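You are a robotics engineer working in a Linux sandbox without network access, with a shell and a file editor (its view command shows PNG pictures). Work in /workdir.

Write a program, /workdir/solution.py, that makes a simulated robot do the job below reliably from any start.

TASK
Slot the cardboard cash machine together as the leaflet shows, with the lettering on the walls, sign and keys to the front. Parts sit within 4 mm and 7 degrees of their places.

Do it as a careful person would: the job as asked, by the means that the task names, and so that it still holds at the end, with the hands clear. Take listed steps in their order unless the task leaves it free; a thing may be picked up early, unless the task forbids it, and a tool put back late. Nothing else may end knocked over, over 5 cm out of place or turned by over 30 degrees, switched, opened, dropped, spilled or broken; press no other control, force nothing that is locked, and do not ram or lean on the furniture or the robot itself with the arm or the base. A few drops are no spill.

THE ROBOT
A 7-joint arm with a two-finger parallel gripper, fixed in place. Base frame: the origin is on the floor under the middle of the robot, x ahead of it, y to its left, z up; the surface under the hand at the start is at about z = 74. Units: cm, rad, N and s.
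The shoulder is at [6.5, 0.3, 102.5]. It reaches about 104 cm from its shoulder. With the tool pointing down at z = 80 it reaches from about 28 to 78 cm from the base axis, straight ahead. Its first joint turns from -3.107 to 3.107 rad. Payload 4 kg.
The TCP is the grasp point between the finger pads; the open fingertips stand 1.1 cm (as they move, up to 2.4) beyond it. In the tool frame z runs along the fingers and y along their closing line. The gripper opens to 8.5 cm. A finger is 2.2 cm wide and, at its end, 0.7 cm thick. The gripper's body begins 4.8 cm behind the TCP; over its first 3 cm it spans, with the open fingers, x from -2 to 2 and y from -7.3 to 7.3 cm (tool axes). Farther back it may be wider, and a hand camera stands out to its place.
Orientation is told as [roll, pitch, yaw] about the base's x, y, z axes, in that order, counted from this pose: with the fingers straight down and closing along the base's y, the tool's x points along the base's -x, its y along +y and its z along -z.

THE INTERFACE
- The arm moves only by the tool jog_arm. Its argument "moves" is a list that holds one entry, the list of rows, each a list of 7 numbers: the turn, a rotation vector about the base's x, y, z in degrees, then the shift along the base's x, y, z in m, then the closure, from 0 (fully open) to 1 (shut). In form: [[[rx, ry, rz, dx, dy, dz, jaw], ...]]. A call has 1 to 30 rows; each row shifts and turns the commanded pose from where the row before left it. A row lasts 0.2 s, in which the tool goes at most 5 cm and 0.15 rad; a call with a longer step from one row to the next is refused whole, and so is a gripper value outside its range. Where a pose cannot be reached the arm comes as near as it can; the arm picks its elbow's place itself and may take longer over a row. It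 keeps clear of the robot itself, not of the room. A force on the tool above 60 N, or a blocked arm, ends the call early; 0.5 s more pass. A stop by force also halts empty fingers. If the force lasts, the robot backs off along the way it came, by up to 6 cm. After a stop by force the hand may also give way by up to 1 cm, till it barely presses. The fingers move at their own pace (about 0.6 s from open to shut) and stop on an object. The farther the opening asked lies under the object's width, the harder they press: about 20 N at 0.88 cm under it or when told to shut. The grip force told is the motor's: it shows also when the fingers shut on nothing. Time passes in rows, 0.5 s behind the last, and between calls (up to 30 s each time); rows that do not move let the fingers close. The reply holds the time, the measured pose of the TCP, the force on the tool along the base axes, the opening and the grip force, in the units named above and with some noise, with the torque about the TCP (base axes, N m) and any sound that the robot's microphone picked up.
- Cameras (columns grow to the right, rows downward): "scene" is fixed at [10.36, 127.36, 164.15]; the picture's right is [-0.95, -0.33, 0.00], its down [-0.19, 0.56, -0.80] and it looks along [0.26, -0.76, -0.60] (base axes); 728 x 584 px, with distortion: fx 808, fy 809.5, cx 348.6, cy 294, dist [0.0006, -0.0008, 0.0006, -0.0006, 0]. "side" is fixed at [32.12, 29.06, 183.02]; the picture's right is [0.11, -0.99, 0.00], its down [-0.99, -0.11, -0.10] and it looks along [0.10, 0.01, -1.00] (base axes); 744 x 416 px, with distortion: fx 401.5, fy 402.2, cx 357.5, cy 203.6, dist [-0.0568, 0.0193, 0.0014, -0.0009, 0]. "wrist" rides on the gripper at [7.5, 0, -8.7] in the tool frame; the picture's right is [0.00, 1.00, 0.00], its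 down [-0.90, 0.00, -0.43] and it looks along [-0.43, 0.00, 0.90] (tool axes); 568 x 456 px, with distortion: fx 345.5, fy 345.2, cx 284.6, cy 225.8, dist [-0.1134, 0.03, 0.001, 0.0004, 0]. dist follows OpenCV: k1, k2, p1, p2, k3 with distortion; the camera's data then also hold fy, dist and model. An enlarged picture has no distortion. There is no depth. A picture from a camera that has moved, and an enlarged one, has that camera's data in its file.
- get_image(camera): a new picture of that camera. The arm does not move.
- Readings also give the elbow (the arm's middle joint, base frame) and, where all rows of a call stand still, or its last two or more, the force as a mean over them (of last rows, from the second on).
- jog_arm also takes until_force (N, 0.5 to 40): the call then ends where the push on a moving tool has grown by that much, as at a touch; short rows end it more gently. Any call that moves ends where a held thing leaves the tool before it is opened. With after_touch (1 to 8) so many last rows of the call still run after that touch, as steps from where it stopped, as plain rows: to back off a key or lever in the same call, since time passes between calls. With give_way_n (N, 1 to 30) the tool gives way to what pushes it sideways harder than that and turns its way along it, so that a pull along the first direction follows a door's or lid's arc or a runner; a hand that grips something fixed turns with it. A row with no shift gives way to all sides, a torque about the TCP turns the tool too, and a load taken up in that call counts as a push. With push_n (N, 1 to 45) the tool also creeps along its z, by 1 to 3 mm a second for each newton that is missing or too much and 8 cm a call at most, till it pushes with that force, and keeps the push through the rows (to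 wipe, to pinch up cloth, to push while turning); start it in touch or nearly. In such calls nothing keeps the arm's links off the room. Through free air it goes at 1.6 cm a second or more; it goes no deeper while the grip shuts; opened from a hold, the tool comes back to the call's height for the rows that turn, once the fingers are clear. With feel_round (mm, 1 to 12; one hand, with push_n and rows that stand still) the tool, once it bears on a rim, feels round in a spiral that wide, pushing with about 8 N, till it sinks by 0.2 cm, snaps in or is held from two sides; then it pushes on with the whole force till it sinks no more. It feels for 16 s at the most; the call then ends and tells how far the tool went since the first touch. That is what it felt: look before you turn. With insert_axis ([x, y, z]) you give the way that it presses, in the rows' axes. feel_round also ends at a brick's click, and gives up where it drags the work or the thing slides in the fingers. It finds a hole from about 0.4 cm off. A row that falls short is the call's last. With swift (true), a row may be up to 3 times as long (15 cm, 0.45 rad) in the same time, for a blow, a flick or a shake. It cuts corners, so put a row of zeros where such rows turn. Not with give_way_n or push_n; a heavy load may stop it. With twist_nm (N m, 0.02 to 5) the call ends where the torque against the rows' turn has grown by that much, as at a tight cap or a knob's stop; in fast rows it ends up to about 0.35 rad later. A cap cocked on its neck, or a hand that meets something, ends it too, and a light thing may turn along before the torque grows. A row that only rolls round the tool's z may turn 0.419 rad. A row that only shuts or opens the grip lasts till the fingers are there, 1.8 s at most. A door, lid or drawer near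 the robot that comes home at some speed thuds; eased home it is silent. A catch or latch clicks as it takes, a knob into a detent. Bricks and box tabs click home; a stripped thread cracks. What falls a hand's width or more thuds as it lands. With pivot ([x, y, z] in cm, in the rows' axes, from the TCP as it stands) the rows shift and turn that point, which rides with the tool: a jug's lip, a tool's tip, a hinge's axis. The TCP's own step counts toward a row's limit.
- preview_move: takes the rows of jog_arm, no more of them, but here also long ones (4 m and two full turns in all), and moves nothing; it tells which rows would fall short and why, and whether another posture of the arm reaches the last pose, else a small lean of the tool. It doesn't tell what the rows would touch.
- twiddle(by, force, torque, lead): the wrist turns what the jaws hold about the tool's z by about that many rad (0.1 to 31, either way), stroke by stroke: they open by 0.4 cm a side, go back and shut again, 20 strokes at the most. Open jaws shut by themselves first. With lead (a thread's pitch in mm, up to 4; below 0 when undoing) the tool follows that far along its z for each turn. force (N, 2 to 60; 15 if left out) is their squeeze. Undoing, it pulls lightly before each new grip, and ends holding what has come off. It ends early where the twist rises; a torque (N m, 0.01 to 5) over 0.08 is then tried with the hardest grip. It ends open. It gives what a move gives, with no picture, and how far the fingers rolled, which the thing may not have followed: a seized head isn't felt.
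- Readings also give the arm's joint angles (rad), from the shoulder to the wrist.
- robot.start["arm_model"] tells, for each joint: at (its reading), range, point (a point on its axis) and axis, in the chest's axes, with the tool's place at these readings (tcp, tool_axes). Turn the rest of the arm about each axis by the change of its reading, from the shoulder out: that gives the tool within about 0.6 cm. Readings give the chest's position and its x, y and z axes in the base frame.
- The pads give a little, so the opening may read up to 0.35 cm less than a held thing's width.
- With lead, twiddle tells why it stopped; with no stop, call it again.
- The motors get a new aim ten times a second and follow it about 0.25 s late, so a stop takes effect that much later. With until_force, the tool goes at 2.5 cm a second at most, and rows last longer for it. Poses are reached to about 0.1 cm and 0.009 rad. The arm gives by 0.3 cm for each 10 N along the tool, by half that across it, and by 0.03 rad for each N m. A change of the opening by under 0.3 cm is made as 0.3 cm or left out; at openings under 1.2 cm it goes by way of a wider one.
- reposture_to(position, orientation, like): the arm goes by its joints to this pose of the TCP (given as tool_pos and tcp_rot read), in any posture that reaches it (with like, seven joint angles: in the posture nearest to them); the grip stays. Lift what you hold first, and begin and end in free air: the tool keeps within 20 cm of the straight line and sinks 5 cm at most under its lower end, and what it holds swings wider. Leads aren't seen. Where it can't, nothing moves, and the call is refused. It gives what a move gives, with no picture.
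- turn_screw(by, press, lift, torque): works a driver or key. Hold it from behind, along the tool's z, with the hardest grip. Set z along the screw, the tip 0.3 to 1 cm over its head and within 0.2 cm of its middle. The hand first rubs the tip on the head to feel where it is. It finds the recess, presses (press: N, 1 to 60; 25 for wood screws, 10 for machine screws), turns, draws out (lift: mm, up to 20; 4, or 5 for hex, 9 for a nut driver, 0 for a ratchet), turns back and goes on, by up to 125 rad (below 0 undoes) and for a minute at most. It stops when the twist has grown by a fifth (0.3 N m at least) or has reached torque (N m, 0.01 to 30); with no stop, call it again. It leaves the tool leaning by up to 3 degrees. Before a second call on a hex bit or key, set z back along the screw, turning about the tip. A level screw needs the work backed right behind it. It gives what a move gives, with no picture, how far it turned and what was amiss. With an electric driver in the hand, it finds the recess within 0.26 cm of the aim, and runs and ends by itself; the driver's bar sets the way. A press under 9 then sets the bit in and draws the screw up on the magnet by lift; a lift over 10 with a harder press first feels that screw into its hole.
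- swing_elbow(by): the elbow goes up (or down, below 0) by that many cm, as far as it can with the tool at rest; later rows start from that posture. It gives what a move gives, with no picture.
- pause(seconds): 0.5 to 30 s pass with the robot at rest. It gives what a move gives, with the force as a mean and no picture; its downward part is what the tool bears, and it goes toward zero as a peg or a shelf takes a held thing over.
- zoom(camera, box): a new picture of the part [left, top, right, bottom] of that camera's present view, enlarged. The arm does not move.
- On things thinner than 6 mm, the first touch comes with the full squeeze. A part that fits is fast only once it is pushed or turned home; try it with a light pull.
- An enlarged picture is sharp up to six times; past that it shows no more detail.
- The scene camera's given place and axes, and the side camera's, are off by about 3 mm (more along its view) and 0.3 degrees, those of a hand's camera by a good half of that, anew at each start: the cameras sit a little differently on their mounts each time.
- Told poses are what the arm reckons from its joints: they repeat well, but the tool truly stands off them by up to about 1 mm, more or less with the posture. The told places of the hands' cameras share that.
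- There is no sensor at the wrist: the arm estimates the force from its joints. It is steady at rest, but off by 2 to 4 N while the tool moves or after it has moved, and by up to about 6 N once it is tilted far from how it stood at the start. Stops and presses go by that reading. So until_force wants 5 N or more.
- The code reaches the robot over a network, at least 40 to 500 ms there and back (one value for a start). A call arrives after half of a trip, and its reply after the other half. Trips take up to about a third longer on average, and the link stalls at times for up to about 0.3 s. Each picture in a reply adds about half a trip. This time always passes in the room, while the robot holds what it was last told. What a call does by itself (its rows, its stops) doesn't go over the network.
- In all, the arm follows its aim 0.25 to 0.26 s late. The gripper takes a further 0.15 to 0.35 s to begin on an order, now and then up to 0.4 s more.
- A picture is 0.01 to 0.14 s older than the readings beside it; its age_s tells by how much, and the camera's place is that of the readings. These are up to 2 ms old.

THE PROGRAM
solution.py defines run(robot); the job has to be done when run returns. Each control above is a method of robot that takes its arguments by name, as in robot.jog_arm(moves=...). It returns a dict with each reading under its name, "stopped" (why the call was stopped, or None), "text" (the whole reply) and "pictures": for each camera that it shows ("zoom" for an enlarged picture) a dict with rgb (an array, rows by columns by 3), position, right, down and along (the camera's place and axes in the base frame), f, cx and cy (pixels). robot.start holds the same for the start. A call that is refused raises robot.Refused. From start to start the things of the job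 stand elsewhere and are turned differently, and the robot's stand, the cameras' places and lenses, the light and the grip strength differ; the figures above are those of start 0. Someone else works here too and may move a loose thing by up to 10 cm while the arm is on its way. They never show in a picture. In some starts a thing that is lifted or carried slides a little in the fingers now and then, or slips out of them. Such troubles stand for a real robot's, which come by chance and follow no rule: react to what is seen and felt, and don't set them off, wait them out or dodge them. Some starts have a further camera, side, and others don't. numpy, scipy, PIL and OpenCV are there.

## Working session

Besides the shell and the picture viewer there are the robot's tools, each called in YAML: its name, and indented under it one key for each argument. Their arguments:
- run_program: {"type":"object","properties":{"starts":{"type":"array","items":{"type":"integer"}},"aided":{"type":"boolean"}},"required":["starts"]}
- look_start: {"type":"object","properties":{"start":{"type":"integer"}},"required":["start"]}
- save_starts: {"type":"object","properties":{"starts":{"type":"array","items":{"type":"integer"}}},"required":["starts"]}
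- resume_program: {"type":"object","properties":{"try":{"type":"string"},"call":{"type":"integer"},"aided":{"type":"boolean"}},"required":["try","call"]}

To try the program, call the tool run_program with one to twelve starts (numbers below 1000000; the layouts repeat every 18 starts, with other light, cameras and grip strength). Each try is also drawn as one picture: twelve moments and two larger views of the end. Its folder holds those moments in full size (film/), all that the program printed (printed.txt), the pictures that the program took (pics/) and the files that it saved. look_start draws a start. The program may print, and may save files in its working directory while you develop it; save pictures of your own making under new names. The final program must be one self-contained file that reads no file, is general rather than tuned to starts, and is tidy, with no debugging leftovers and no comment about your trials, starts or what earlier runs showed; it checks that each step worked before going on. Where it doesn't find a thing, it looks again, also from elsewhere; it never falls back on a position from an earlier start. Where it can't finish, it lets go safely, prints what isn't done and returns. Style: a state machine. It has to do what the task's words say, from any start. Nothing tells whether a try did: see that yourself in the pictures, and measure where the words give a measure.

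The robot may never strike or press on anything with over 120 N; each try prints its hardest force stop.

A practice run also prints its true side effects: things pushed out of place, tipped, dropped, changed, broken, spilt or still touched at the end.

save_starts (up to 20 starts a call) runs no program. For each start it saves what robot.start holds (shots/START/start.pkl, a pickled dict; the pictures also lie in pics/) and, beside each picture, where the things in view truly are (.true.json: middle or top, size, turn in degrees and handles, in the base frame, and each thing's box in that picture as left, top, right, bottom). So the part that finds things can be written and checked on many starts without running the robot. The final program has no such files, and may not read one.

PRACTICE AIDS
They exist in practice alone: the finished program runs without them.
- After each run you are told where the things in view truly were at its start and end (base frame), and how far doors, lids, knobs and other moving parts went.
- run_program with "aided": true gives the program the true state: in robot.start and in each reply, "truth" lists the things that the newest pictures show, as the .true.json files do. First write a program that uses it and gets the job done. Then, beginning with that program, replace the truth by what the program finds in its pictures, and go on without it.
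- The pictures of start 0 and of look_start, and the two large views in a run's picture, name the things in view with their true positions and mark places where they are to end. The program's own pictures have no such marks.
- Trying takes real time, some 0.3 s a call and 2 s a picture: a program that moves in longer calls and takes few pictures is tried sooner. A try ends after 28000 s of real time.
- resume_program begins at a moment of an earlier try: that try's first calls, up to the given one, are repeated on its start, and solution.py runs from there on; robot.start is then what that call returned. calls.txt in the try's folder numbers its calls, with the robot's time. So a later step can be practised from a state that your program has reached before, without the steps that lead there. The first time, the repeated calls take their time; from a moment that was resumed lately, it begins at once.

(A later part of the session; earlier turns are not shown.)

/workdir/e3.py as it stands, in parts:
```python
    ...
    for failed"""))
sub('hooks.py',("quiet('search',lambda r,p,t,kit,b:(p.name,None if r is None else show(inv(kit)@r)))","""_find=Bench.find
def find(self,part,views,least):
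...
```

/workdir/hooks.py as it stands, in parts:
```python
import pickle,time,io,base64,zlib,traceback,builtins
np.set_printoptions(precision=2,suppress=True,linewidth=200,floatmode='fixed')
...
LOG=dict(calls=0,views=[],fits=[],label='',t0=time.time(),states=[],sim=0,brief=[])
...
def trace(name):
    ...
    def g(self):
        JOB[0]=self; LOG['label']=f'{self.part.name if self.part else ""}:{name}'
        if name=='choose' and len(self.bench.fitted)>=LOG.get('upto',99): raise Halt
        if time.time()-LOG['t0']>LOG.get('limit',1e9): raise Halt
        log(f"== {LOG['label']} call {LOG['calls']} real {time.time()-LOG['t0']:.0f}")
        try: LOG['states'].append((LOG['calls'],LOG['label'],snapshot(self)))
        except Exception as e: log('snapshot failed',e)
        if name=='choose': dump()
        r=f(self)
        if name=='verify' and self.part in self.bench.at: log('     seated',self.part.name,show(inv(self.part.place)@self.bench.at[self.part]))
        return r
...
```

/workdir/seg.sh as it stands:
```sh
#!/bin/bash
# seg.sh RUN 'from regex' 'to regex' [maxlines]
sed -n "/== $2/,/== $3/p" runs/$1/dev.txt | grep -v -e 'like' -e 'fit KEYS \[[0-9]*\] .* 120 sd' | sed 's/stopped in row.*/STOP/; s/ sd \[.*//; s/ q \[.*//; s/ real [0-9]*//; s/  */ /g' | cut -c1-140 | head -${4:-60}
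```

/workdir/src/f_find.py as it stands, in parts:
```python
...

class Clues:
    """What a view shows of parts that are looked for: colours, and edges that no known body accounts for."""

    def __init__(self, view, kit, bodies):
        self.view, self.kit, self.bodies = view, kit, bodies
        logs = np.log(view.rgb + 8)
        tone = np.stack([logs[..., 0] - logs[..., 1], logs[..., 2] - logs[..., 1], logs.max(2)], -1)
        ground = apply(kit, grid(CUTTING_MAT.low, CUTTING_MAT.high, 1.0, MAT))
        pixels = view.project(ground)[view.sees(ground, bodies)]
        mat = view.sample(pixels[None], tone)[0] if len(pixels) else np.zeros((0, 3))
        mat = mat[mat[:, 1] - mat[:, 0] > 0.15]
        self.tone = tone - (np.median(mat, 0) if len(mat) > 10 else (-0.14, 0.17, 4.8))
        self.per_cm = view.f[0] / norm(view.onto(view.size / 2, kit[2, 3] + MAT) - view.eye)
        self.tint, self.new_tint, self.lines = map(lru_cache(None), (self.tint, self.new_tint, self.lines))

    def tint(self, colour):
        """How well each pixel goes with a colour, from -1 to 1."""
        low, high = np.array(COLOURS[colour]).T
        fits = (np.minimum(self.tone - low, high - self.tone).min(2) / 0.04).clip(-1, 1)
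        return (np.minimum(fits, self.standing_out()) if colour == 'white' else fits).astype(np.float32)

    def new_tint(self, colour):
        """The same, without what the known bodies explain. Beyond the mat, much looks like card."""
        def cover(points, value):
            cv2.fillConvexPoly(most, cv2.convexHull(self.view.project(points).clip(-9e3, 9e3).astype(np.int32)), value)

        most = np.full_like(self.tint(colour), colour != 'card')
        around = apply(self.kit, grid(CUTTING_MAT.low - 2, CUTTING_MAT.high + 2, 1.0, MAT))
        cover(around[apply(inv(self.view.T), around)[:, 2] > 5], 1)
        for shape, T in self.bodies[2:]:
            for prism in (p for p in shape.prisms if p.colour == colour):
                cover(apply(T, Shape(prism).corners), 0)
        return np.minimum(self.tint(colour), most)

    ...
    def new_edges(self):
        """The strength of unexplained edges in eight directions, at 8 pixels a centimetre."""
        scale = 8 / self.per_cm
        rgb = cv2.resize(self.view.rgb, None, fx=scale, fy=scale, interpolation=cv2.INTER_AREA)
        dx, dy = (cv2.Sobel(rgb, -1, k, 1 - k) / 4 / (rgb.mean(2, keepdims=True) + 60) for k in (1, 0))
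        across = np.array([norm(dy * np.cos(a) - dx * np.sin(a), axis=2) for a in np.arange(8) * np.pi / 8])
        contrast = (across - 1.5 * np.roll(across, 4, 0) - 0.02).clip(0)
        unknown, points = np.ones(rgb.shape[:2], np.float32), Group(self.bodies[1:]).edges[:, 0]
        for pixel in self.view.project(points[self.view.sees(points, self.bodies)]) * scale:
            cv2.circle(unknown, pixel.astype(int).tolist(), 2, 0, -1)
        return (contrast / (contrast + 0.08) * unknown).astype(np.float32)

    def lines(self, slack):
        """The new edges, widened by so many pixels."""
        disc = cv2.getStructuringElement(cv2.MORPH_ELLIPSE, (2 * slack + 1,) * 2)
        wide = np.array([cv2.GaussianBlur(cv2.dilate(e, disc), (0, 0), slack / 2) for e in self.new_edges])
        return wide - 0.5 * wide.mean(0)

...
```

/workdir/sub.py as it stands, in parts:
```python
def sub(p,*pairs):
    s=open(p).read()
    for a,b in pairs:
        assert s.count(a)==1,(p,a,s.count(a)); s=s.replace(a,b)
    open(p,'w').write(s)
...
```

```bash
cd /workdir && cat t36.py; cat replay.py; cat dev.py; cat src/c_vision.py
```

```text
from replay import *
from multiprocessing import Pool
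import dev
REC=[]
_c=conviction
def conviction(*a):
    r=_c(*a); REC.append(r); return r
dev.conviction=conviction
def one(run):
    j=next(moments(run,'scan')); s=int(run.split('start')[1]); t=truth(s); b=j.bench; K=b.kit; out=run
    for n,tn in NAMES.items():
        p=PART[n]; t0=time.time(); REC.clear(); b.find(p,j.views[:7],SURE); tt=t.get(tn); m=360 if n in('motor','key block') else 180
        if p not in b.at: out+=f' | {n[:5]} NONE {max(REC,default=0):.2f}'; continue
        T=K@b.at[p]; R=T[:3,:3]
        if not tt: out+=f' | {n[:5]} ?'; continue
        d=norm(T[:3,3]-tt['centre']); dy=(np.degrees(np.arctan2(R[1,0],R[0,0]))-(0 if n=='motor' else 90)-tt['yaw']+m/2)%m-m/2
        dy*=n!='receipt roll' and tt['tilt']<40
        out+=f" | {n[:3]} {max(REC):.2f} d{d:.1f} y{dy:.0f} t{np.degrees(np.arccos(min(1,R[2,2])))-tt['tilt']:.0f}{'' if abs(b.at[p][2,:3]).max()>.9999 else '*'} {time.time()-t0:.0f}s"
    return out
if __name__=='__main__':
    for s in Pool(2).imap(one,[os.path.basename(d) for d in sorted(glob.glob('runs/01[67]*'))]): print(s[4:],flush=True)
from dev import *
import io,zlib,sys
def restore(data):
    class U(pickle.Unpickler):
        def persistent_load(self,i): return {'part':lambda:PART[i[1]],'robot':lambda:None,'none':lambda:None,'rack':lambda:PART[i[1]].rack,'class':lambda:globals()[i[1]]}[i[0]]()
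    j=U(io.BytesIO(zlib.decompress(data))).load(); b=j.bench
    if not hasattr(b,'leads'):
        b.fitted=set(b.fitted); b.leads=defaultdict(list,{p:v[::-1] if isinstance(v,list) else [v] for p,v in b.lost.items()}); b.doubted=defaultdict(list)
        j.shunned=defaultdict(list); j.setbacks=Counter(); j.inspected=True; j.__dict__.pop('staging')
        if j.grasp: j.grasp.gates=None; j.way=j.grasp.way
    return j
def moments(run,state,parts=None,first=False):
    """job at the beginning of each such state, with eyes that give the recorded views"""
    d='runs/'+run; L=pickle.load(open(d+'/log.pkl','rb'))
    files=sorted(f for f in glob.glob(d+'/pics/*.png') if not os.path.basename(f).startswith('000'))
    S=L['states']; done=set()
    for k,(call,label,data) in enumerate(S):
        name,st=label.split(':')
        if st!=state or (parts and not any(p in name if p!='card' else p==name for p in parts)) or (first and label in done): continue
        done.add(label)
        end=S[k+1][0] if k+1<len(S) else 1e9
        ms=[(f,m) for f,m in zip(files,L['views']) if call<m['call']<=end]
        if not ms: continue
        j=restore(data); j.views=[]; j.call=call; j.run_name=run
        for f,m in ms:
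            v=View(picture(f)); v.T=m['T'].copy(); v.name=m['name']; v.call=m['call']; v.file=f
            v.hand=[(hand(round(m['width'],1),m['name']!='wrist'),m['tool'])]+(j.arm.chain.limbs(m['joints']) if m['name']!='wrist' else [])
            j.views.append(v)
        m=ms[0][1]; j.arm.tool,j.arm.width,j.arm.joints=m['tool'],m['width'],m['joints']
        j.eyes.look=lambda name,points=None,j=j: next(v for v in j.views if v.name==name)
        j.old=[f for f in L['fits'] if f['calls'] and call<f['calls'][0]<=end]
        yield j
def fmt(a): return '['+' '.join(f'{x:5.2f}' for x in a)+']'
import pickle,glob,os,time,json
for f in sorted(glob.glob('/workdir/src/[a-y]_*.py')): exec(compile(open(f).read(),f,'exec'))
np.set_printoptions(precision=3,suppress=True,linewidth=200)
from montage import montage
def load(n):
    r,n=n.split('/'); return pickle.load(open(glob.glob(f'/workdir/runs/{r}*/{n}.pkl')[0],'rb'))
def show(T): 
    d=unstep(T); return np.r_[d[:3],np.degrees(d[3:])]
def draw(v,fits=(),shapes=()):
    im=np.ascontiguousarray(v.rgb[...,::-1]).clip(0,255).astype(np.uint8)
    for f in fits:
        for vv,p,px,n,w in f.matches:
            if vv is v:
                for q,ww in zip(v.project(apply(f.T,p)),w): cv2.circle(im,tuple(np.rint(q*16).astype(int)),14,(0,255,0) if ww>.15 else (0,0,255),-1,cv2.LINE_AA,4)
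    for s,T in shapes:
        P=apply(T,s.edges[:,0]); P=P[v.sees(P,[(s,T)])]
        for q in v.project(P): cv2.circle(im,tuple(np.rint(q*16).astype(int)),12,(255,255,0),-1,cv2.LINE_AA,4)
    return im
def ortho(views,o,u,v,ur,vr,s=40):
    import ortho as O
    return O.ortho([dict(rgb=w.rgb.clip(0,255).astype(np.uint8),w=w) for w in views],o,u,v,ur,vr,s,proj=lambda p,P:p['w'].project(P))
def picture(path):
    d=json.load(open(path[:-4]+'.json')); d['rgb']=cv2.imread(path)[...,::-1]; return d
def runviews(d):
    L=pickle.load(open(d+'/log.pkl','rb')); out=[]
    files=sorted(f for f in glob.glob(d+'/pics/*.png') if not os.path.basename(f).startswith('000'))
    for f,m in zip(files,L['views']):
        v=View(picture(f)); v.T=m['T']; v.name=m['name']; v.call=m['call']; v.file=f; v.tool=m['tool']; v.label=m['label']
        v.hand=[(hand(round(m['width'],1),m['name']!='wrist'),m['tool'])]; out.append(v)
    return L,out
NAMES={'battery':'red battery','motor':'yellow motor','receipt roll':'white receipt roll','card sleeve':'card sleeve','money':'play money bundle','key block':'key block'}
def truth(s):
    t={}
    for f in glob.glob(f'/workdir/shots/{s%18}/pics/*.true.json'):
        for x in json.load(open(f))['things']: t[x['name']]=x
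    return t
PART={p.name:p for p in PARTS}

# ----------------------------------------------------------------------------
# Pictures, and fitting shapes to their edges
# ----------------------------------------------------------------------------

class View:
    """A picture with its camera. `mount` corrects the camera's told pose."""

    def __init__(self, picture, mount=None, hand=()):
        axes = np.array([picture[k] for k in ('right', 'down', 'along')], float).T
        self.told = pose(picture['position'], Rotation.from_matrix(axes).as_matrix())
        self.T = self.told if mount is None else self.told @ mount
        self.f = np.array([picture['f'], picture.get('fy', picture['f'])])
        self.centre = np.array([picture['cx'], picture['cy']])
        self.dist = picture.get('dist')
        self.rgb = cv2.GaussianBlur(np.asarray(picture['rgb'], np.float32), (0, 0), 0.7)
        self.size = np.array(self.rgb.shape[1::-1])
        self.hand = list(hand)

    @property
    def eye(self):
        return self.T[:3, 3]

    def project(self, points, T=None):
        p = apply(inv(self.T if T is None else T), points)
        xy = p[..., :2] / np.maximum(p[..., 2:], 1e-3)
        if self.dist is not None:
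            k1, k2, p1, p2 = self.dist[:4]
            x, y = xy[..., 0], xy[..., 1]
            r2 = np.minimum(x * x + y * y, 2.0)
            xy = xy * (1 + k1 * r2 + k2 * r2 * r2)[..., None] + np.stack(
                [2 * p1 * x * y + p2 * (r2 + 2 * x * x), p1 * (r2 + 2 * y * y) + 2 * p2 * x * y], -1)
        return xy * self.f + self.centre

    def onto(self, pixels, height):
        """The points at this height that the pixels show."""
        xy = (np.reshape(pixels, (-1, 2)) - self.centre) / self.f
        if self.dist is not None:
            xy = cv2.undistortPoints(xy[:, None], np.eye(3), np.array(self.dist, float))[:, 0]
        rays = np.c_[xy, np.ones(len(xy))] @ self.T[:3, :3].T
        return self.eye + rays * ((height - self.eye[2]) / rays[:, 2:])

    def shows(self, pixels, margin=3):
        return ((pixels > margin) & (pixels < self.size - 1 - margin)).all(-1)

    def sample(self, pixels, image=None):
        at = np.asarray(pixels, np.float32)
        return cv2.remap(self.rgb if image is None else image, at[..., 0], at[..., 1],
                         cv2.INTER_LINEAR, borderMode=cv2.BORDER_REPLICATE)

    def sees(self, points, bodies):
        """Which points are in the picture and hidden neither by a body nor by the hand."""
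        seen = self.shows(self.project(points))
        for shape, T in [*bodies, *self.hand]:
            if seen.any():
                seen[seen] = ~shape.blocks(T, points[seen], self.eye)
        return seen


class Edges:
    """The picture's contrast across each visible edge point of a shape."""

    def __init__(self, view, shape, T, basis, bodies, most):
        self.view = view
        p, along, n1, n2 = shape.edges.transpose(1, 0, 2)
        to_eye = unit(apply(inv(T), view.eye) - p)
        f1, f2 = (n1 * to_eye).sum(1), (n2 * to_eye).sum(1)
        outline = f1 * f2 < 0
        crease = (np.minimum(f1, f2) > 0.12) & ((n1 * n2).sum(1) < 0.75)
        i = np.flatnonzero((outline | crease) & (np.abs((along * to_eye).sum(1)) < 0.97))
        i = thinned(i[view.shows(view.project(apply(T, p[i])))], 3 * most)
        i = thinned(i[view.sees(apply(T, p[i]), [(shape, T), *bodies])], most)
        self.points = p[i]
        if not len(i):
            return
        self.pixels = view.project(apply(T, self.points))
        tangent = view.project(apply(T, self.points + 0.1 * along[i])) - self.pixels
        self.normals = unit(tangent[:, ::-1] * [1, -1])
        outward = view.project(apply(T, self.points + 0.05 * (n1 + n2)[i])) - self.pixels
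        self.normals *= np.where((outward * self.normals).sum(1) < 0, -1, 1)[:, None]
        self.slopes = np.stack([self.offsets(T @ step(b * 0.05), self.pixels) / 0.05
                                for b in basis.T], 1)
        distance = norm(apply(T, self.points) - view.eye, axis=1)
        self.noise = np.hypot(0.5, 0.01 * view.f[0] / distance)
        swell = ((self.pixels - self.pixels.mean(0)) * self.normals).sum(1) * (distance.mean() / 1500) ** 2
        self.flaws = np.c_[self.noise, swell, self.normals * view.f[0] * distance.mean() / 230000]
        self.blur = max(1.0, self.noise.mean())
        self.reach = int(np.clip(3 * np.percentile(norm(self.slopes, axis=1), 90), 6 * self.blur, 90))
        line = self.pixels[:, None] + np.arange(-self.reach - 1, self.reach + 2)[:, None] \
            * self.normals[:, None]
        profile = np.mean([view.sample(line + s * tangent[:, None]) for s in (-1, -0.5, 0, 0.5, 1)], 0)
        change = norm(profile[:, 2:] - profile[:, :-2], axis=2)
        self.contrast = change / (profile[:, 1:-1].mean(2) + 60) * view.shows(line[:, 1:-1], 1)
        self.response = self.contrast / (self.contrast + 0.12)

    def offsets(self, T, pixels):
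        return ((self.view.project(apply(T, self.points)) - pixels) * self.normals).sum(1)

    def score(self, trials, blur):
        """The summed response for each trial error of the pose."""
        r = self.response
        if blur > 1:
            r = cv2.GaussianBlur(maximum_filter1d(r, int(blur) | 1, axis=1), (0, 1), blur / 2)
        at = np.clip(np.rint(self.slopes @ trials.T) + self.reach, 0, 2 * self.reach).astype(int)
        return np.take_along_axis(r, at, 1).sum(0)

    def peaks(self, expected, width):
        """The offset and the strength of the best edge near each expected offset."""
        c = self.contrast
        left, mid, right = c[:, :-2], c[:, 1:-1], c[:, 2:]
        at = np.arange(1, 2 * self.reach) - self.reach \
            + 0.5 * (left - right) / np.minimum(left - 2 * mid + right, -1e-6)
        strength = self.response[:, 1:-1] * ((mid >= left) & (mid > right) & (mid > 0.035))
        worth = strength * np.exp(-0.5 * ((at - expected[:, None]) / width) ** 2)
        rows, best = np.arange(len(c)), worth.argmax(1)
        return at[rows, best], worth[rows, best]


class Fit:
    """A shape's pose, refined from a guess so that its edges meet those in the views.

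    basis: the guess's likely errors, in the shape's frame (see spread).
    support: the share of the visible edge points that found an edge. merit: how well they did.
    strain: how far the pose had to move. doubt: what is left of the basis after the fit.
    seed: above 0, the search sets out from a random pose.
    """

    def __init__(self, shape, guess, basis, views, bodies=(), most=260, seed=0):
        rng = np.random.default_rng(seed)
        total = rng.normal(size=basis.shape[1]) * 0.8 * (seed > 0)
        self.T, self.support, self.merit, self.count, self.doubt = guess @ step(basis @ total), 0.0, 0.0, 0, basis
        self.strain, self.matches = 0.0, []
        for scale in (1.0, 0.25, 0.0):
            sets = [Edges(v, shape, self.T, basis * max(scale, 0.05), bodies, most) for v in views]
            sets = [s for s in sets if len(s.points)]
            if not sets:
                return
            u = self.search(sets, total, scale, rng) if scale else np.zeros_like(total)
            u = self.settle(sets, u, total, max(scale, 0.05), basis)
            total += u * max(scale, 0.05)
            self.T = self.T @ step(basis @ u * max(scale, 0.05))
        self.strain = 0.002 * total @ total

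    @classmethod
    def best(cls, *arguments):
        """The best of several fits that set out from different poses."""
        return max((cls(*arguments, seed=seed) for seed in range(8)), key=lambda fit: fit.merit - fit.strain)

    @staticmethod
    def search(sets, total, scale, rng):
        """Sample poses, ever closer round the best ones."""
        count = sum(len(s.points) for s in sets)
        size = np.median(np.concatenate([norm(s.slopes, axis=1) for s in sets]))
        best = np.zeros((1, len(total)))
        for width in (1.2, 0.5, 0.22, 0.1, 0.05):
            trials = best[rng.integers(len(best), size=700)] + width * rng.normal(size=(700, len(total)))
            trials = np.vstack([best, trials])
            score = sum(s.score(trials, 0.4 * width * size) for s in sets) / count
            score -= 0.004 * ((total + scale * trials) ** 2).sum(1)
            best = trials[np.argsort(-score)[:24 if width > 0.2 else 6]]
        return best[0]

    def settle(self, sets, u, total, scale, basis):
        """Weighted least squares on the nearest edges.

        Each view may see the shape a little fat, and a far one a little scaled and shifted.
        """
        n, extra = len(u), np.zeros(4 * len(sets))
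        own = np.repeat(np.eye(len(sets)), [len(s.points) for s in sets], 0)
        noise = np.concatenate([s.noise for s in sets])
        slopes = np.hstack([np.vstack([s.slopes for s in sets]), block_diag(*(s.flaws for s in sets))])
        trust = 1 / noise ** 2 / (own @ np.maximum(1, own.sum(0) / 50))
        prior = np.r_[np.full(n, scale), extra + 1]
        u = np.r_[u, extra]
        for width in (2.5, 1.8, 1.3, 1.3, 1.3):
            expected = np.split(slopes @ u, np.cumsum(own.sum(0)).astype(int)[:-1])
            found = [s.peaks(e, width * s.blur) for s, e in zip(sets, expected)]
            at, worth = (np.concatenate(v) for v in zip(*found))
            weighted = slopes.T * worth * trust
            hessian = weighted @ slopes + np.diag(prior ** 2)
            u = np.linalg.solve(hessian, weighted @ at - np.r_[scale * total, extra])
        self.count, self.support, self.merit = len(at), np.mean(worth > 0.15), worth.mean()
        self.doubt = basis * scale @ np.linalg.cholesky(np.linalg.inv(hessian)[:n, :n])
        self.matches = [(s.view, s.points, s.pixels + s.normals * a[:, None], s.normals, w)
                        for s, (a, w) in zip(sets, found)]
        return u[:n]


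def calibrate(sightings, T, pads):
    """The base's pose and the correction of the hand camera's mount.

    sightings: (view, fit) of the base from several sides; pads: (view, fit, tool pose).
    """
    def error(view, fit, body, mount, shift, degrees):
        d = unstep(inv(fit.T) @ view.T @ inv(view.told @ mount) @ body)
        noise = np.hstack([fit.doubt, spread(shift, degrees, pivot=apply(inv(fit.T), view.eye))])
        return np.linalg.solve(np.linalg.cholesky(noise @ noise.T), d)

    def misfit(d):
        body, mount = T @ step(d[:6]), step(d[6:])
        return np.concatenate([*(error(v, f, body, mount, 0.05, 0.06) for v, f in sightings),
                               *(error(v, f, tool, mount, 0.015, 0.1) for v, f, tool in pads),
                               unstep(body)[3:5] / 0.0005, d[6:9] / 0.3, d[9:] / 0.005])

    d = least_squares(misfit, np.zeros(12), loss='soft_l1', f_scale=2, x_scale=[1, 1, 1, .03, .03, .03] * 2).x
    return T @ step(d[:6]), step(d[6:])
```

```bash
cd /workdir && cat > e1.py <<'E'
from sub import *
sub('src/f_find.py',
("""class Clues:
""","""def remembered(method):
    \"\"\"Keep a method's results in the memory of its object.\"\"\"
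    def recall(self, key):
        if (method, key) not in self.memory:
            self.memory[method, key] = method(self, key)
        return self.memory[method, key]
    return recall


class Clues:
"""),
("self.view, self.kit, self.bodies = view, kit, bodies","self.view, self.kit, self.bodies, self.memory = view, kit, bodies, {}"),
("self.tone = tone - (np.median(mat, 0) if len(mat) > 10 else (-0.14, 0.17, 4.8))","self.tone = tone - np.float32(np.median(mat, 0) if len(mat) > 10 else (-0.14, 0.17, 4.8))"),
("        self.tint, self.new_tint, self.lines = map(lru_cache(None), (self.tint, self.new_tint, self.lines))\n",""),
("    def tint(self, colour):","    @remembered\n    def tint(self, colour):"),
("    def new_tint(self, colour):","    @remembered\n    def new_tint(self, colour):"),
("    def lines(self, slack):","    @remembered\n    def lines(self, slack):"),
("* unknown).astype(np.float32)","* unknown).astype(np.float16)"),
("""        wide = np.array([cv2.GaussianBlur(cv2.dilate(e, disc), (0, 0), slack / 2) for e in self.new_edges])
        return wide - 0.5 * wide.mean(0)""","""        wide = np.array([cv2.GaussianBlur(cv2.dilate(np.float32(e), disc), (0, 0), slack / 2) for e in self.new_edges])
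        return np.float16(wide - 0.5 * wide.mean(0))"""),
)
sub('hooks.py',("real {time.time()-LOG['t0']:.0f}\")","real {time.time()-LOG['t0']:.0f}\"+f' mem {resource.getrusage(0).ru_maxrss//1024}'*(name=='choose'))"),("import pickle,time","import resource,pickle,time"))
E
python e1.py; OMP_NUM_THREADS=1 python t41.py; ./seg.sh 018_start14 'battery:plan' 'battery:align' 40; ./seg.sh 018_start31 'battery:scan' 'battery:approach'; ./seg.sh 018_start31 'motor:plan' 'motor:grip' 50
```

```text
import 96
views 158
battery True 323 295 12
motor True 332 307 3
receipt roll True 332 299 3
card sleeve True 336 296 3
money True 336 308 3
key block True 336 289 3
== battery:plan call 29
 choose_grasp c0.80 w1.7 o2.7 r2.8 tcp[ 0.00 -0.02 1.46] z[ 0.00 -0.00 -1.00] cam[ 0.00 1.00 -0.00] 2s
== battery:approach call 29
 31 jog 16 t 70.0 [21.91, -37.86, 83.09] F [-0.7, 0.5, -0.3] w 2.74 0.2
 fit BATTERY [32] [ 0.01 0.05 -0.02 0.08 0.20 -0.35] 0.95/0.69 128
 fit BATTERY [32] [ 0.01 0.05 -0.02 0.08 0.21 -0.39] 0.95/0.69 128
 fit BATTERY [32] [-0.00 -0.01 -0.02 0.06 0.05 -0.04] 0.96/0.69 128
 fit MONEY [33] [ 0.01 -0.09 -0.00 -0.50 -0.77 -0.09] 1.00/0.85 120
== battery:grip call 33
 34 jog 1 t 72.9 [21.73, -37.95, 82.7] F [-1.0, 0.6, -0.1] w 2.74 0.1 1s 
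 35 jog 10 un=7 t 75.6 [21.73, -37.96, 78.26] F [0.1, 0.8, -0.9] w 2.74 0.0 2s 
 36 jog 1 un=7 t 76.5 [21.72, -38.02, 77.82] F [-0.1, 1.2, -0.6] w 2.74 0.0 1s 
 37 jog 1 t 78.2 [21.73, -38.02, 77.85] F [-0.1, 1.1, -0.6] w 1.73 17.8 2s 
 38 jog 2 t 79.3 off [-27.27 -11.46 -0.18] rot [-0.12 -0.40 4.84] F [-1.5, 0.5, -1.4] w 1.73 17.8 2s 
== battery:carry call 38
 40 jog 14 t 81.9 off [-13.00 -5.47 6.35] rot [-0.31 0.06 1.97] F [-0.3, 0.9, 0.0] w 1.37 0.1
 41 pau se=1 t 83.6 off [-13.01 -5.47 6.37] rot [-0.31 -0.12 2.03] F [-0.3, 0.7, 0.2] w 1.37 0.0
!! battery: the arm was stopped on its way
== battery:recover call 41
 42 jog 4 t 85.5 [36.1, -43.77, 90.28] F [-1.1, 1.2, -0.7] w 1.94 0.0 2s 
== battery:choose call 42
== battery:scan call 42
 44 jog 18 t 90.1 [42.18, -38.43, 105.8] F [-0.6, 0.3, -0.3] w 8.53 0.1
 48 jog 6 t 93.0 [29.96, -37.62, 105.78] F [0.4, 0.4, 1.0] w 8.53 0.1 1s 
 51 jog 6 t 95.5 [30.73, -49.76, 105.78] F [-0.2, 0.0, -0.8] w 8.53 0.0 1s 
 find battery 5 [-14.93 -12.03 0.58 -0.00 -0.00 2.16] [(1.01, -14.9, -12.0, 0.7), (1.01, -14.9, -12.0, 0.7), (1.0, -14.9, -12.0, 0.7)] 22s
== battery:plan call 53
 choose_grasp c0.80 w1.7 o2.7 r2.8 tcp[ 0.00 -0.02 1.46] z[ 0.00 -0.00 -1.00] cam[ 0.00 1.00 -0.00] 0s
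== battery:approach call 53
 55 jog 19 t 122.7 [29.74, -41.1, 83.85] F [-0.4, -0.2, -0.8] w 2.74 0.2
 fit BATTERY [56] [ 0.01 -0.12 0.02 -0.00 0.08 0.98] 0.92/0.61 128
 fit BATTERY [56] [ 0.01 -0.12 0.02 -0.00 0.07 1.14] 0.93/0.61 128
 fit BATTERY [56] [ 0.00 0.01 0.01 -0.00 0.01 0.03] 0.93/0.61 128
 fit MONEY [57] [ 0.01 -0.09 -0.00 -0.51 -0.76 -0.10] 1.00/0.84 120
== battery:grip call 57
 58 jog 1 t 125.8 [29.77, -41.16, 83.47] F [0.1, -0.2, -0.8] w 2.74 0.0 1s 
 59 jog 10 un=7 t 128.7 [29.71, -41.14, 79.19] F [0.0, 0.7, 0.2] w 2.74 0.1 2s 
 60 jog 2 un=7 t 129.8 [29.7, -41.23, 78.73] F [-0.2, 0.3, 0.0] w 2.74 0.2 1s 
 61 jog 1 t 131.3 [29.69, -41.23, 78.75] F [-0.3, 0.3, 0.0] w 1.69 19.2 2s 
 62 jog 2 t 132.4 off [-19.41 -8.16 0.58] rot [ -0.00 -0.10 -176.50] F [-0.7, -0.3, -1.1] w 1.69 18.9 3s 
== battery:scan call 12
 14 jog 8 t 29.8 [47.08, 31.97, 96.08] F [0.7, -0.5, -1.2] w 8.51 0.0 2s 
 18 jog 6 t 32.7 [47.11, 19.4, 96.14] F [0.2, 1.6, 0.0] w 8.51 0.0 2s 
 21 jog 5 t 35.2 [47.16, 6.9, 96.09] F [0.2, 1.2, 0.2] w 8.51 0.3 2s 
 24 jog 5 t 37.7 [47.15, -5.63, 96.04] F [0.4, 1.3, -0.3] w 8.51 0.1 2s 
 27 jog 6 t 40.3 [47.12, -18.11, 96.01] F [-1.0, 0.6, -0.5] w 8.51 0.0 2s 
 find battery 7 [-17.41 -0.47 0.58 -0.00 -0.00 28.38] [(0.99, -17.4, -0.5, 0.7), (0.99, -17.4, -0.5, 0.6), (0.98, -17.4, -0.5, 0.7)] 9s
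 find motor 7 [-15.72 -37.34 -0.84 -0.00 -0.00 0.69] [(0.97, -15.7, -37.3, -0.8), (0.97, -15.7, -37.3, -0.8), (0.97, -15.7, -37.3, -0.8)] 9s
 find receipt roll 7 [-24.41 14.91 -1.38 -5.16 -89.89 -5.16] [(0.97, -24.4, 14.9, -1.5), (0.96, -24.4, 14.9, -1.5), (0.96, -24.4, 14.9, -1.5
 find card sleeve 7 [-15.50 -26.45 0.90 0.00 -0.00 -0.04] [(1.11, -15.5, -26.4, 0.9), (1.1, -15.5, -26.4, 0.9), (1.1, -15.5, -26.4, 0.9)] 40
 find money 7 [ -18.02 5.63 -1.20 0.00 -0.00 -167.70] [(1.11, -18.0, 5.6, -1.2), (1.11, -18.0, 5.6, -1.2), (1.1, -18.0, 5.6, -1.2)] 7s
 find key block 7 [ -18.86 -9.24 -1.20 -0.00 -0.00 -107.15] [(1.09, -18.9, -9.2, -1.1), (1.09, -18.9, -9.2, -1.1), (1.09, -18.9, -9.2, -1.1)
== battery:plan call 29
 choose_grasp c0.80 w1.7 o2.7 r2.8 tcp[ 0.00 -0.02 1.46] z[ 0.00 -0.00 -1.00] cam[ 0.00 1.00 -0.00] 1s
== battery:approach call 29
== motor:plan call 50
 choose_grasp c1.93 w2.2 o2.8 r3.3 tcp[-2.87 0.00 2.64] z[ 0.26 0.00 -0.97] cam[0.97 0.00 0.26] 2s
== motor:approach call 50
 52 jog 18 t 114.1 [45.74, -13.32, 81.05] F [0.3, 0.3, -0.1] w 2.79 0.1
 fit MOTOR [53] [-0.04 -0.09 0.02 -0.02 0.03 0.31] 0.94/0.61 126
 fit MOTOR [53] [-0.04 -0.09 0.02 -0.02 0.03 0.31] 0.94/0.61 126
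 fit MOTOR [53] [ 0.00 -0.00 0.01 -0.02 0.02 0.00] 0.94/0.61 126
 fit ROLL [54] [-0.00 0.00 0.02 -0.14 -0.11 0.02] 0.94/0.65 120
 fit SLEEVE [54] [-0.02 -0.03 0.04 -0.60 -0.04 0.36] 1.00/0.73 120
 fit MONEY [54] [-0.00 0.05 0.04 0.81 -0.07 -0.04] 1.00/0.77 120
!! motor: the key block is not where it was
== motor:recover call 54
 55 jog 4 t 118.2 [44.65, -13.26, 84.93] F [0.2, 1.5, -0.8] w 3.41 0.0 2s 
== motor:choose call 55
== motor:scan call 55
 57 jog 11 t 121.6 [46.7, 6.67, 98.6] F [0.6, 0.3, -0.5] w 8.51 0.2
 61 jog 6 t 124.6 [37.72, 14.68, 98.59] F [0.6, 0.5, -1.0] w 8.51 0.1 2s 
 64 jog 6 t 127.2 [46.75, 22.7, 98.54] F [-0.3, 0.3, -0.7] w 8.51 0.2 1s 
 find key block 5 [ -18.90 -9.26 -1.20 -0.00 -0.00 -107.03] [(1.1, -18.9, -9.3, -1.1)] 8s
== motor:plan call 66
== motor:inspect call 66
 68 jog 17 t 139.6 [63.41, 24.62, 108.71] F [-0.2, 0.9, -0.2] w 8.51 0.1
 71 jog 26 t 146.2 [63.21, 22.2, 108.7] F [0.4, 0.9, -1.0] w 8.51 0.0
 74 jog 14 t 150.4 [62.9, 22.56, 108.6] F [0.5, 1.3, -0.5] w 8.51 0.0
 fit BATTERY [69, 72, 75, 76] [ 0.00 0.05 -0.26 1.34 0.09 -0.56] 0.96/0.66 368
== motor:choose call 76
== motor:plan call 76
 choose_grasp c1.93 w2.2 o2.8 r3.3 tcp[-2.87 0.00 2.64] z[ 0.26 0.00 -0.97] cam[0.97 0.00 0.26] 1s
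== motor:approach call 76
 78 jog 18 t 157.0 [45.7, -13.42, 80.94] F [-1.0, 0.4, 0.8] w 2.79 0.0
 fit MOTOR [79] [-0.02 -0.08 0.02 -0.00 0.07 0.26] 0.95/0.61 126
 fit MOTOR [79] [-0.02 -0.08 0.02 -0.01 0.07 0.26] 0.95/0.61 126
 fit MOTOR [79] [ 0.00 -0.00 0.01 -0.00 0.06 0.00] 0.95/0.61 126
 fit ROLL [80] [-0.00 0.00 0.02 -0.10 -0.08 0.02] 0.93/0.65 120
 fit SLEEVE [80] [-0.02 -0.03 0.04 -0.61 -0.04 0.37] 1.00/0.73 120
 fit MONEY [80] [-0.00 0.05 0.04 0.81 -0.08 -0.06] 1.00/0.77 120
!! motor: the key block is not where it was
== motor:recover call 80
 81 jog 4 t 161.1 [44.69, -13.34, 84.86] F [-0.4, 0.1, -0.1] w 3.41 0.0 2s 
== motor:choose call 81
== motor:scan call 81
 83 jog 11 t 164.5 [46.76, 6.72, 98.6] F [0.2, 1.2, -0.3] w 8.51 0.1
 87 jog 6 t 167.5 [37.73, 14.67, 98.66] F [0.2, 0.4, -0.6] w 8.51 0.1 2s 
 90 jog 5 t 169.9 [46.7, 22.64, 98.58] F [-1.1, -0.3, -1.3] w 8.51 0.1 1s 
 find key block 5 [ -18.91 -9.24 -1.20 -0.00 -0.00 -106.87] [(1.11, -18.9, -9.2, -1.1), (1.11, -18.9, -9.2, -1.1)] 9s
== motor:plan call 92
== motor:inspect call 92
 94 jog 17 t 184.2 [63.53, 24.7, 108.66] F [-1.4, 0.5, -1.3] w 8.51 0.0
 97 jog 26 t 190.9 [63.24, 22.06, 108.63] F [0.1, 1.2, 0.0] w 8.51 0.0
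 100 jog 14 t 195.1 [62.86, 22.51, 108.68] F [0.0, 0.1, -0.4] w 8.51 0.0
```

```bash
cd /workdir && grep -A1 -n 'fit KEYS' runs/018_start31/dev.txt | cut -c1-150 | head -24; cat t12.py; python t12.py 018_start31 54; ./seg.sh 018_start31 'receipt roll:plan' 'zzz' 150 | grep -v -e 'fit MONEY' -e 'fit SLEEVE' | head -70
```

```text
79:     fit KEYS [54] [ 0.01 -0.02  0.09  1.38 -2.31  0.54] 0.98/0.61 120 sd [0.10 0.07 0.10]
80-     like 0.39
--
111:     fit KEYS [80] [-0.01  0.01  0.07  0.90 -2.09  0.58] 0.96/0.62 120 sd [0.10 0.07 0.10]
112-     like 0.37
--
143:     fit KEYS [106] [-0.00  0.01  0.09  0.81 -2.30  0.43] 0.97/0.62 120 sd [0.10 0.07 0.10]
144-     like 0.37
--
176:     fit KEYS [133] [ 0.01  0.02  0.09  1.32 -0.53  1.26] 0.97/0.61 120 sd [0.11 0.07 0.10]
177-     like 0.53
--
216:     fit KEYS [154] [ 0.01  0.01  0.06  0.80 -0.80  0.61] 0.96/0.62 120 sd [0.11 0.07 0.10]
217-     like 0.58
--
274:     fit KEYS [202] [-0.03  0.01  0.03  0.62  1.66  1.08] 0.97/0.64 120 sd [0.11 0.07 0.10]
275-     like 0.25
--
305:     fit KEYS [228] [-0.02  0.00  0.10  1.15 -0.69  0.60] 0.97/0.65 120 sd [0.11 0.07 0.10]
306-     like 0.15
from dev import *
import sys
def fits(run,calls,out,cols=3,size=(640,512),raw=False):
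    L,V=runviews(run); ims=[]
    for c in calls:
        v=next(v for v in V if v.call==c)
        im=np.ascontiguousarray(cv2.imread(v.file))
        if not raw:
            last={}
            for f in L['fits']:
                for cc,px,w in f['matches']:
                    if cc==c: last[f['name']]=(px,w)
            for px,w in last.values():
                for q,ww in zip(px,w): cv2.circle(im,tuple(np.rint(q*16).astype(int)),14,(0,255,0) if ww>.15 else (0,0,255),-1,cv2.LINE_AA,4)
        cv2.putText(im,f'{c} {v.label}',(5,18),0,0.6,(255,255,0),2)
        ims.append(im)
    montage(ims,cols,out,size)
if __name__=='__main__':
    a=[x for x in sys.argv[2:] if x!='raw']
    fits('runs/'+sys.argv[1],[int(x) for x in a],'v/o.png',cols=2 if len(a) in(2,4) else min(3,len(a)),raw='raw' in sys.argv)
== receipt roll:plan call 150
 choose_grasp c2.03 w2.4 o4.6 r3.5 tcp[ 1.50 0.00 -0.90] z[-0.87 0.00 0.50] cam[-0.50 0.00 -0.87] 4s
== receipt roll:approach call 150
 152 jog 30 t 306.9 [43.59, 38.7, 80.33] F [-1.1, 1.9, -0.8] w 4.6 0.1
 fit ROLL [153] [-0.13 -0.03 0.03 -0.08 0.25 0.02] 0.98/0.64 127
 fit ROLL [153] [-0.13 -0.03 0.04 -0.08 0.26 0.02] 0.98/0.64 126
 fit ROLL [153] [-0.04 0.00 0.07 -0.01 0.18 0.02] 0.98/0.67 126
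== receipt roll:grip call 154
 155 jog 1 t 309.5 [43.44, 38.48, 79.97] F [-0.6, 2.1, -0.6] w 4.6 0.0 1s 
 156 jog 8 un=7 t 311.8 [41.55, 38.83, 77.1] F [-0.4, 1.3, -0.7] w 4.6 0.0 2s 
 157 jog 2 un=7 t 313.0 [41.36, 38.89, 76.43] F [1.4, 1.1, 0.0] w 4.6 0.0 1s 
 158 jog 1 t 314.5 [41.43, 38.89, 76.63] F [1.3, 2.6, 2.0] w 2.24 1.0 1s 
 159 jog 1 t 315.9 [41.42, 38.88, 76.51] F [0.5, 1.8, -0.9] w 4.64 0.0 1s 
!! receipt roll: the fingers did not close on it as they should
== receipt roll:recover call 159
 160 jog 4 t 317.7 [43.47, 38.67, 79.98] F [-0.4, 2.8, -2.1] w 5.24 0.0 2s 
== receipt roll:choose call 160
== receipt roll:scan call 160
 162 jog 12 t 321.1 [41.15, 30.76, 98.34] F [-0.1, 1.2, 0.1] w 8.51 0.0
 166 jog 6 t 324.3 [32.11, 38.84, 98.47] F [0.7, 1.5, 0.6] w 8.51 0.0 2s 
 169 jog 5 t 326.7 [41.12, 46.85, 98.4] F [-0.1, -0.1, -0.1] w 8.51 0.0 1s 
 find receipt roll 5 [-24.34 15.05 -1.38 -4.91 -89.90 -4.91] [(1.02, -24.3, 15.0, -1.4)] 2s
== receipt roll:plan call 171
== receipt roll:inspect call 171
 173 jog 17 t 334.3 [63.5, 24.55, 108.58] F [-0.4, 0.6, 0.2] w 8.51 0.0
 176 jog 27 t 341.1 [63.2, 22.24, 108.7] F [0.1, 1.2, 0.9] w 8.51 0.0
 179 jog 14 t 345.4 [62.97, 22.6, 108.59] F [0.3, 0.2, -0.4] w 8.51 0.0
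 fit BATTERY [174, 177, 180, 181] [-0.01 -0.01 -0.19 0.59 -0.19 -0.22] 0.98/0.71 362
 fit MOTOR [174, 177, 180, 181] [ 0.02 0.10 -0.07 -0.14 -0.94 -0.68] 0.96/0.63 437
== receipt roll:choose call 181
== receipt roll:plan call 181
 choose_grasp c2.03 w2.4 o4.6 r3.5 tcp[ 1.50 0.00 -0.90] z[-0.87 0.00 0.50] cam[-0.50 0.00 -0.87] 1s
== receipt roll:approach call 181
 preview 17 would fall short: row 6, 7 (row 6: joint 6 at its end (1 is at the shoulder); short by 3.7 cm and 0.105 rad; another posture of 
 preview 30 would fall short: row 16, 17, 18, 19, 20, 21, 22, 23, 24, 25, 26, 27, 28, 29, 30 (row 16: joint 6, 7 at its end (1 is at the sho
 184 jog 6 t 350.2 [54.44, 19.2, 111.65] F [0.3, 1.0, 0.4] w 4.64 0.1 2s 
 185 rep t 353.2 [31.96, 30.64, 111.66] F [-0.5, 1.8, -1.0] w 4.64 0.0
 preview 15 would fall short: row 3, 4 (row 3: joint 6 at its end (1 is at the shoulder); short by 2.1 cm and 0.0 rad; another posture of th
!! receipt roll: no clear way for the arm
== receipt roll:recover call 186
 187 jog 4 t 355.3 [34.0, 30.41, 115.13] F [-0.3, 1.3, -2.3] w 5.24 0.1 1s 
== receipt roll:choose call 187
== receipt roll:plan call 187
== receipt roll:inspect call 187
 189 jog 17 t 359.7 [63.42, 24.7, 108.72] F [0.1, 1.0, 0.2] w 8.51 0.0
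 192 jog 26 t 366.4 [63.21, 22.01, 108.61] F [0.5, 0.9, 0.4] w 8.51 0.0
 195 jog 14 t 370.6 [62.89, 22.52, 108.62] F [-0.7, -0.8, -0.5] w 8.51 0.0
 fit BATTERY [190, 193, 196, 197] [ 0.04 0.01 -0.24 0.70 -0.15 -0.59] 0.94/0.66 378
 fit MOTOR [190, 193, 196, 197] [ 0.04 0.12 -0.08 -1.68 -1.06 -0.69] 0.99/0.65 441
== receipt roll:choose call 197
== receipt roll:plan call 197
 choose_grasp c1.99 w2.4 o4.6 r3.5 tcp[1.45 0.00 1.40] z[-0.71 0.00 -0.71] cam[-0.71 0.00 0.71] 1s
== receipt roll:approach call 197
 199 jog 30 t 380.0 [36.31, 39.53, 87.88] F [-0.5, 0.6, 0.1] w 4.64 0.0
 200 jog 2 t 381.3 [36.32, 39.55, 79.59] F [-0.2, 0.0, 1.4] w 4.64 0.0 1s 
 fit ROLL [201] [-0.16 -0.08 -0.05 -0.02 -0.20 -0.00] 0.98/0.72 118
 fit ROLL [201] [-0.16 -0.08 -0.06 -0.02 -0.21 -0.00] 0.98/0.72 118
 fit ROLL [201] [-0.02 -0.00 -0.05 -0.01 -0.10 -0.00] 0.98/0.73 116
!! receipt roll: the key block is not where it was
== receipt roll:recover call 202
 203 jog 4 t 384.8 [33.44, 39.92, 82.54] F [-0.5, 0.6, 0.5] w 5.24 0.0 2s 
== receipt roll:choose call 203
== receipt roll:scan call 203
 205 jog 30 t 391.8 [46.62, 22.55, 98.5] F [-1.5, 1.7, -1.1] w 8.51 0.0
 209 jog 6 t 394.8 [37.8, 14.64, 98.58] F [0.8, 1.2, 0.4] w 8.51 0.0 2s 
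 212 jog 6 t 397.5 [46.76, 6.6, 98.64] F [0.3, 1.0, -0.2] w 8.51 0.1 2s 
 find key block 5 [ -18.86 -9.22 -0.86 -143.65 -106.93 -1.67] [(1.11, -18.9, -9.2, -1.1), (1.11, -18.9, -9.2, -1.1), (1.11, -18.9, -9.2, -1.
== receipt roll:plan call 214
== receipt roll:inspect call 214
 216 jog 17 t 428.3 [63.37, 24.7, 108.57] F [-0.2, 0.8, -0.5] w 8.51 0.1
```

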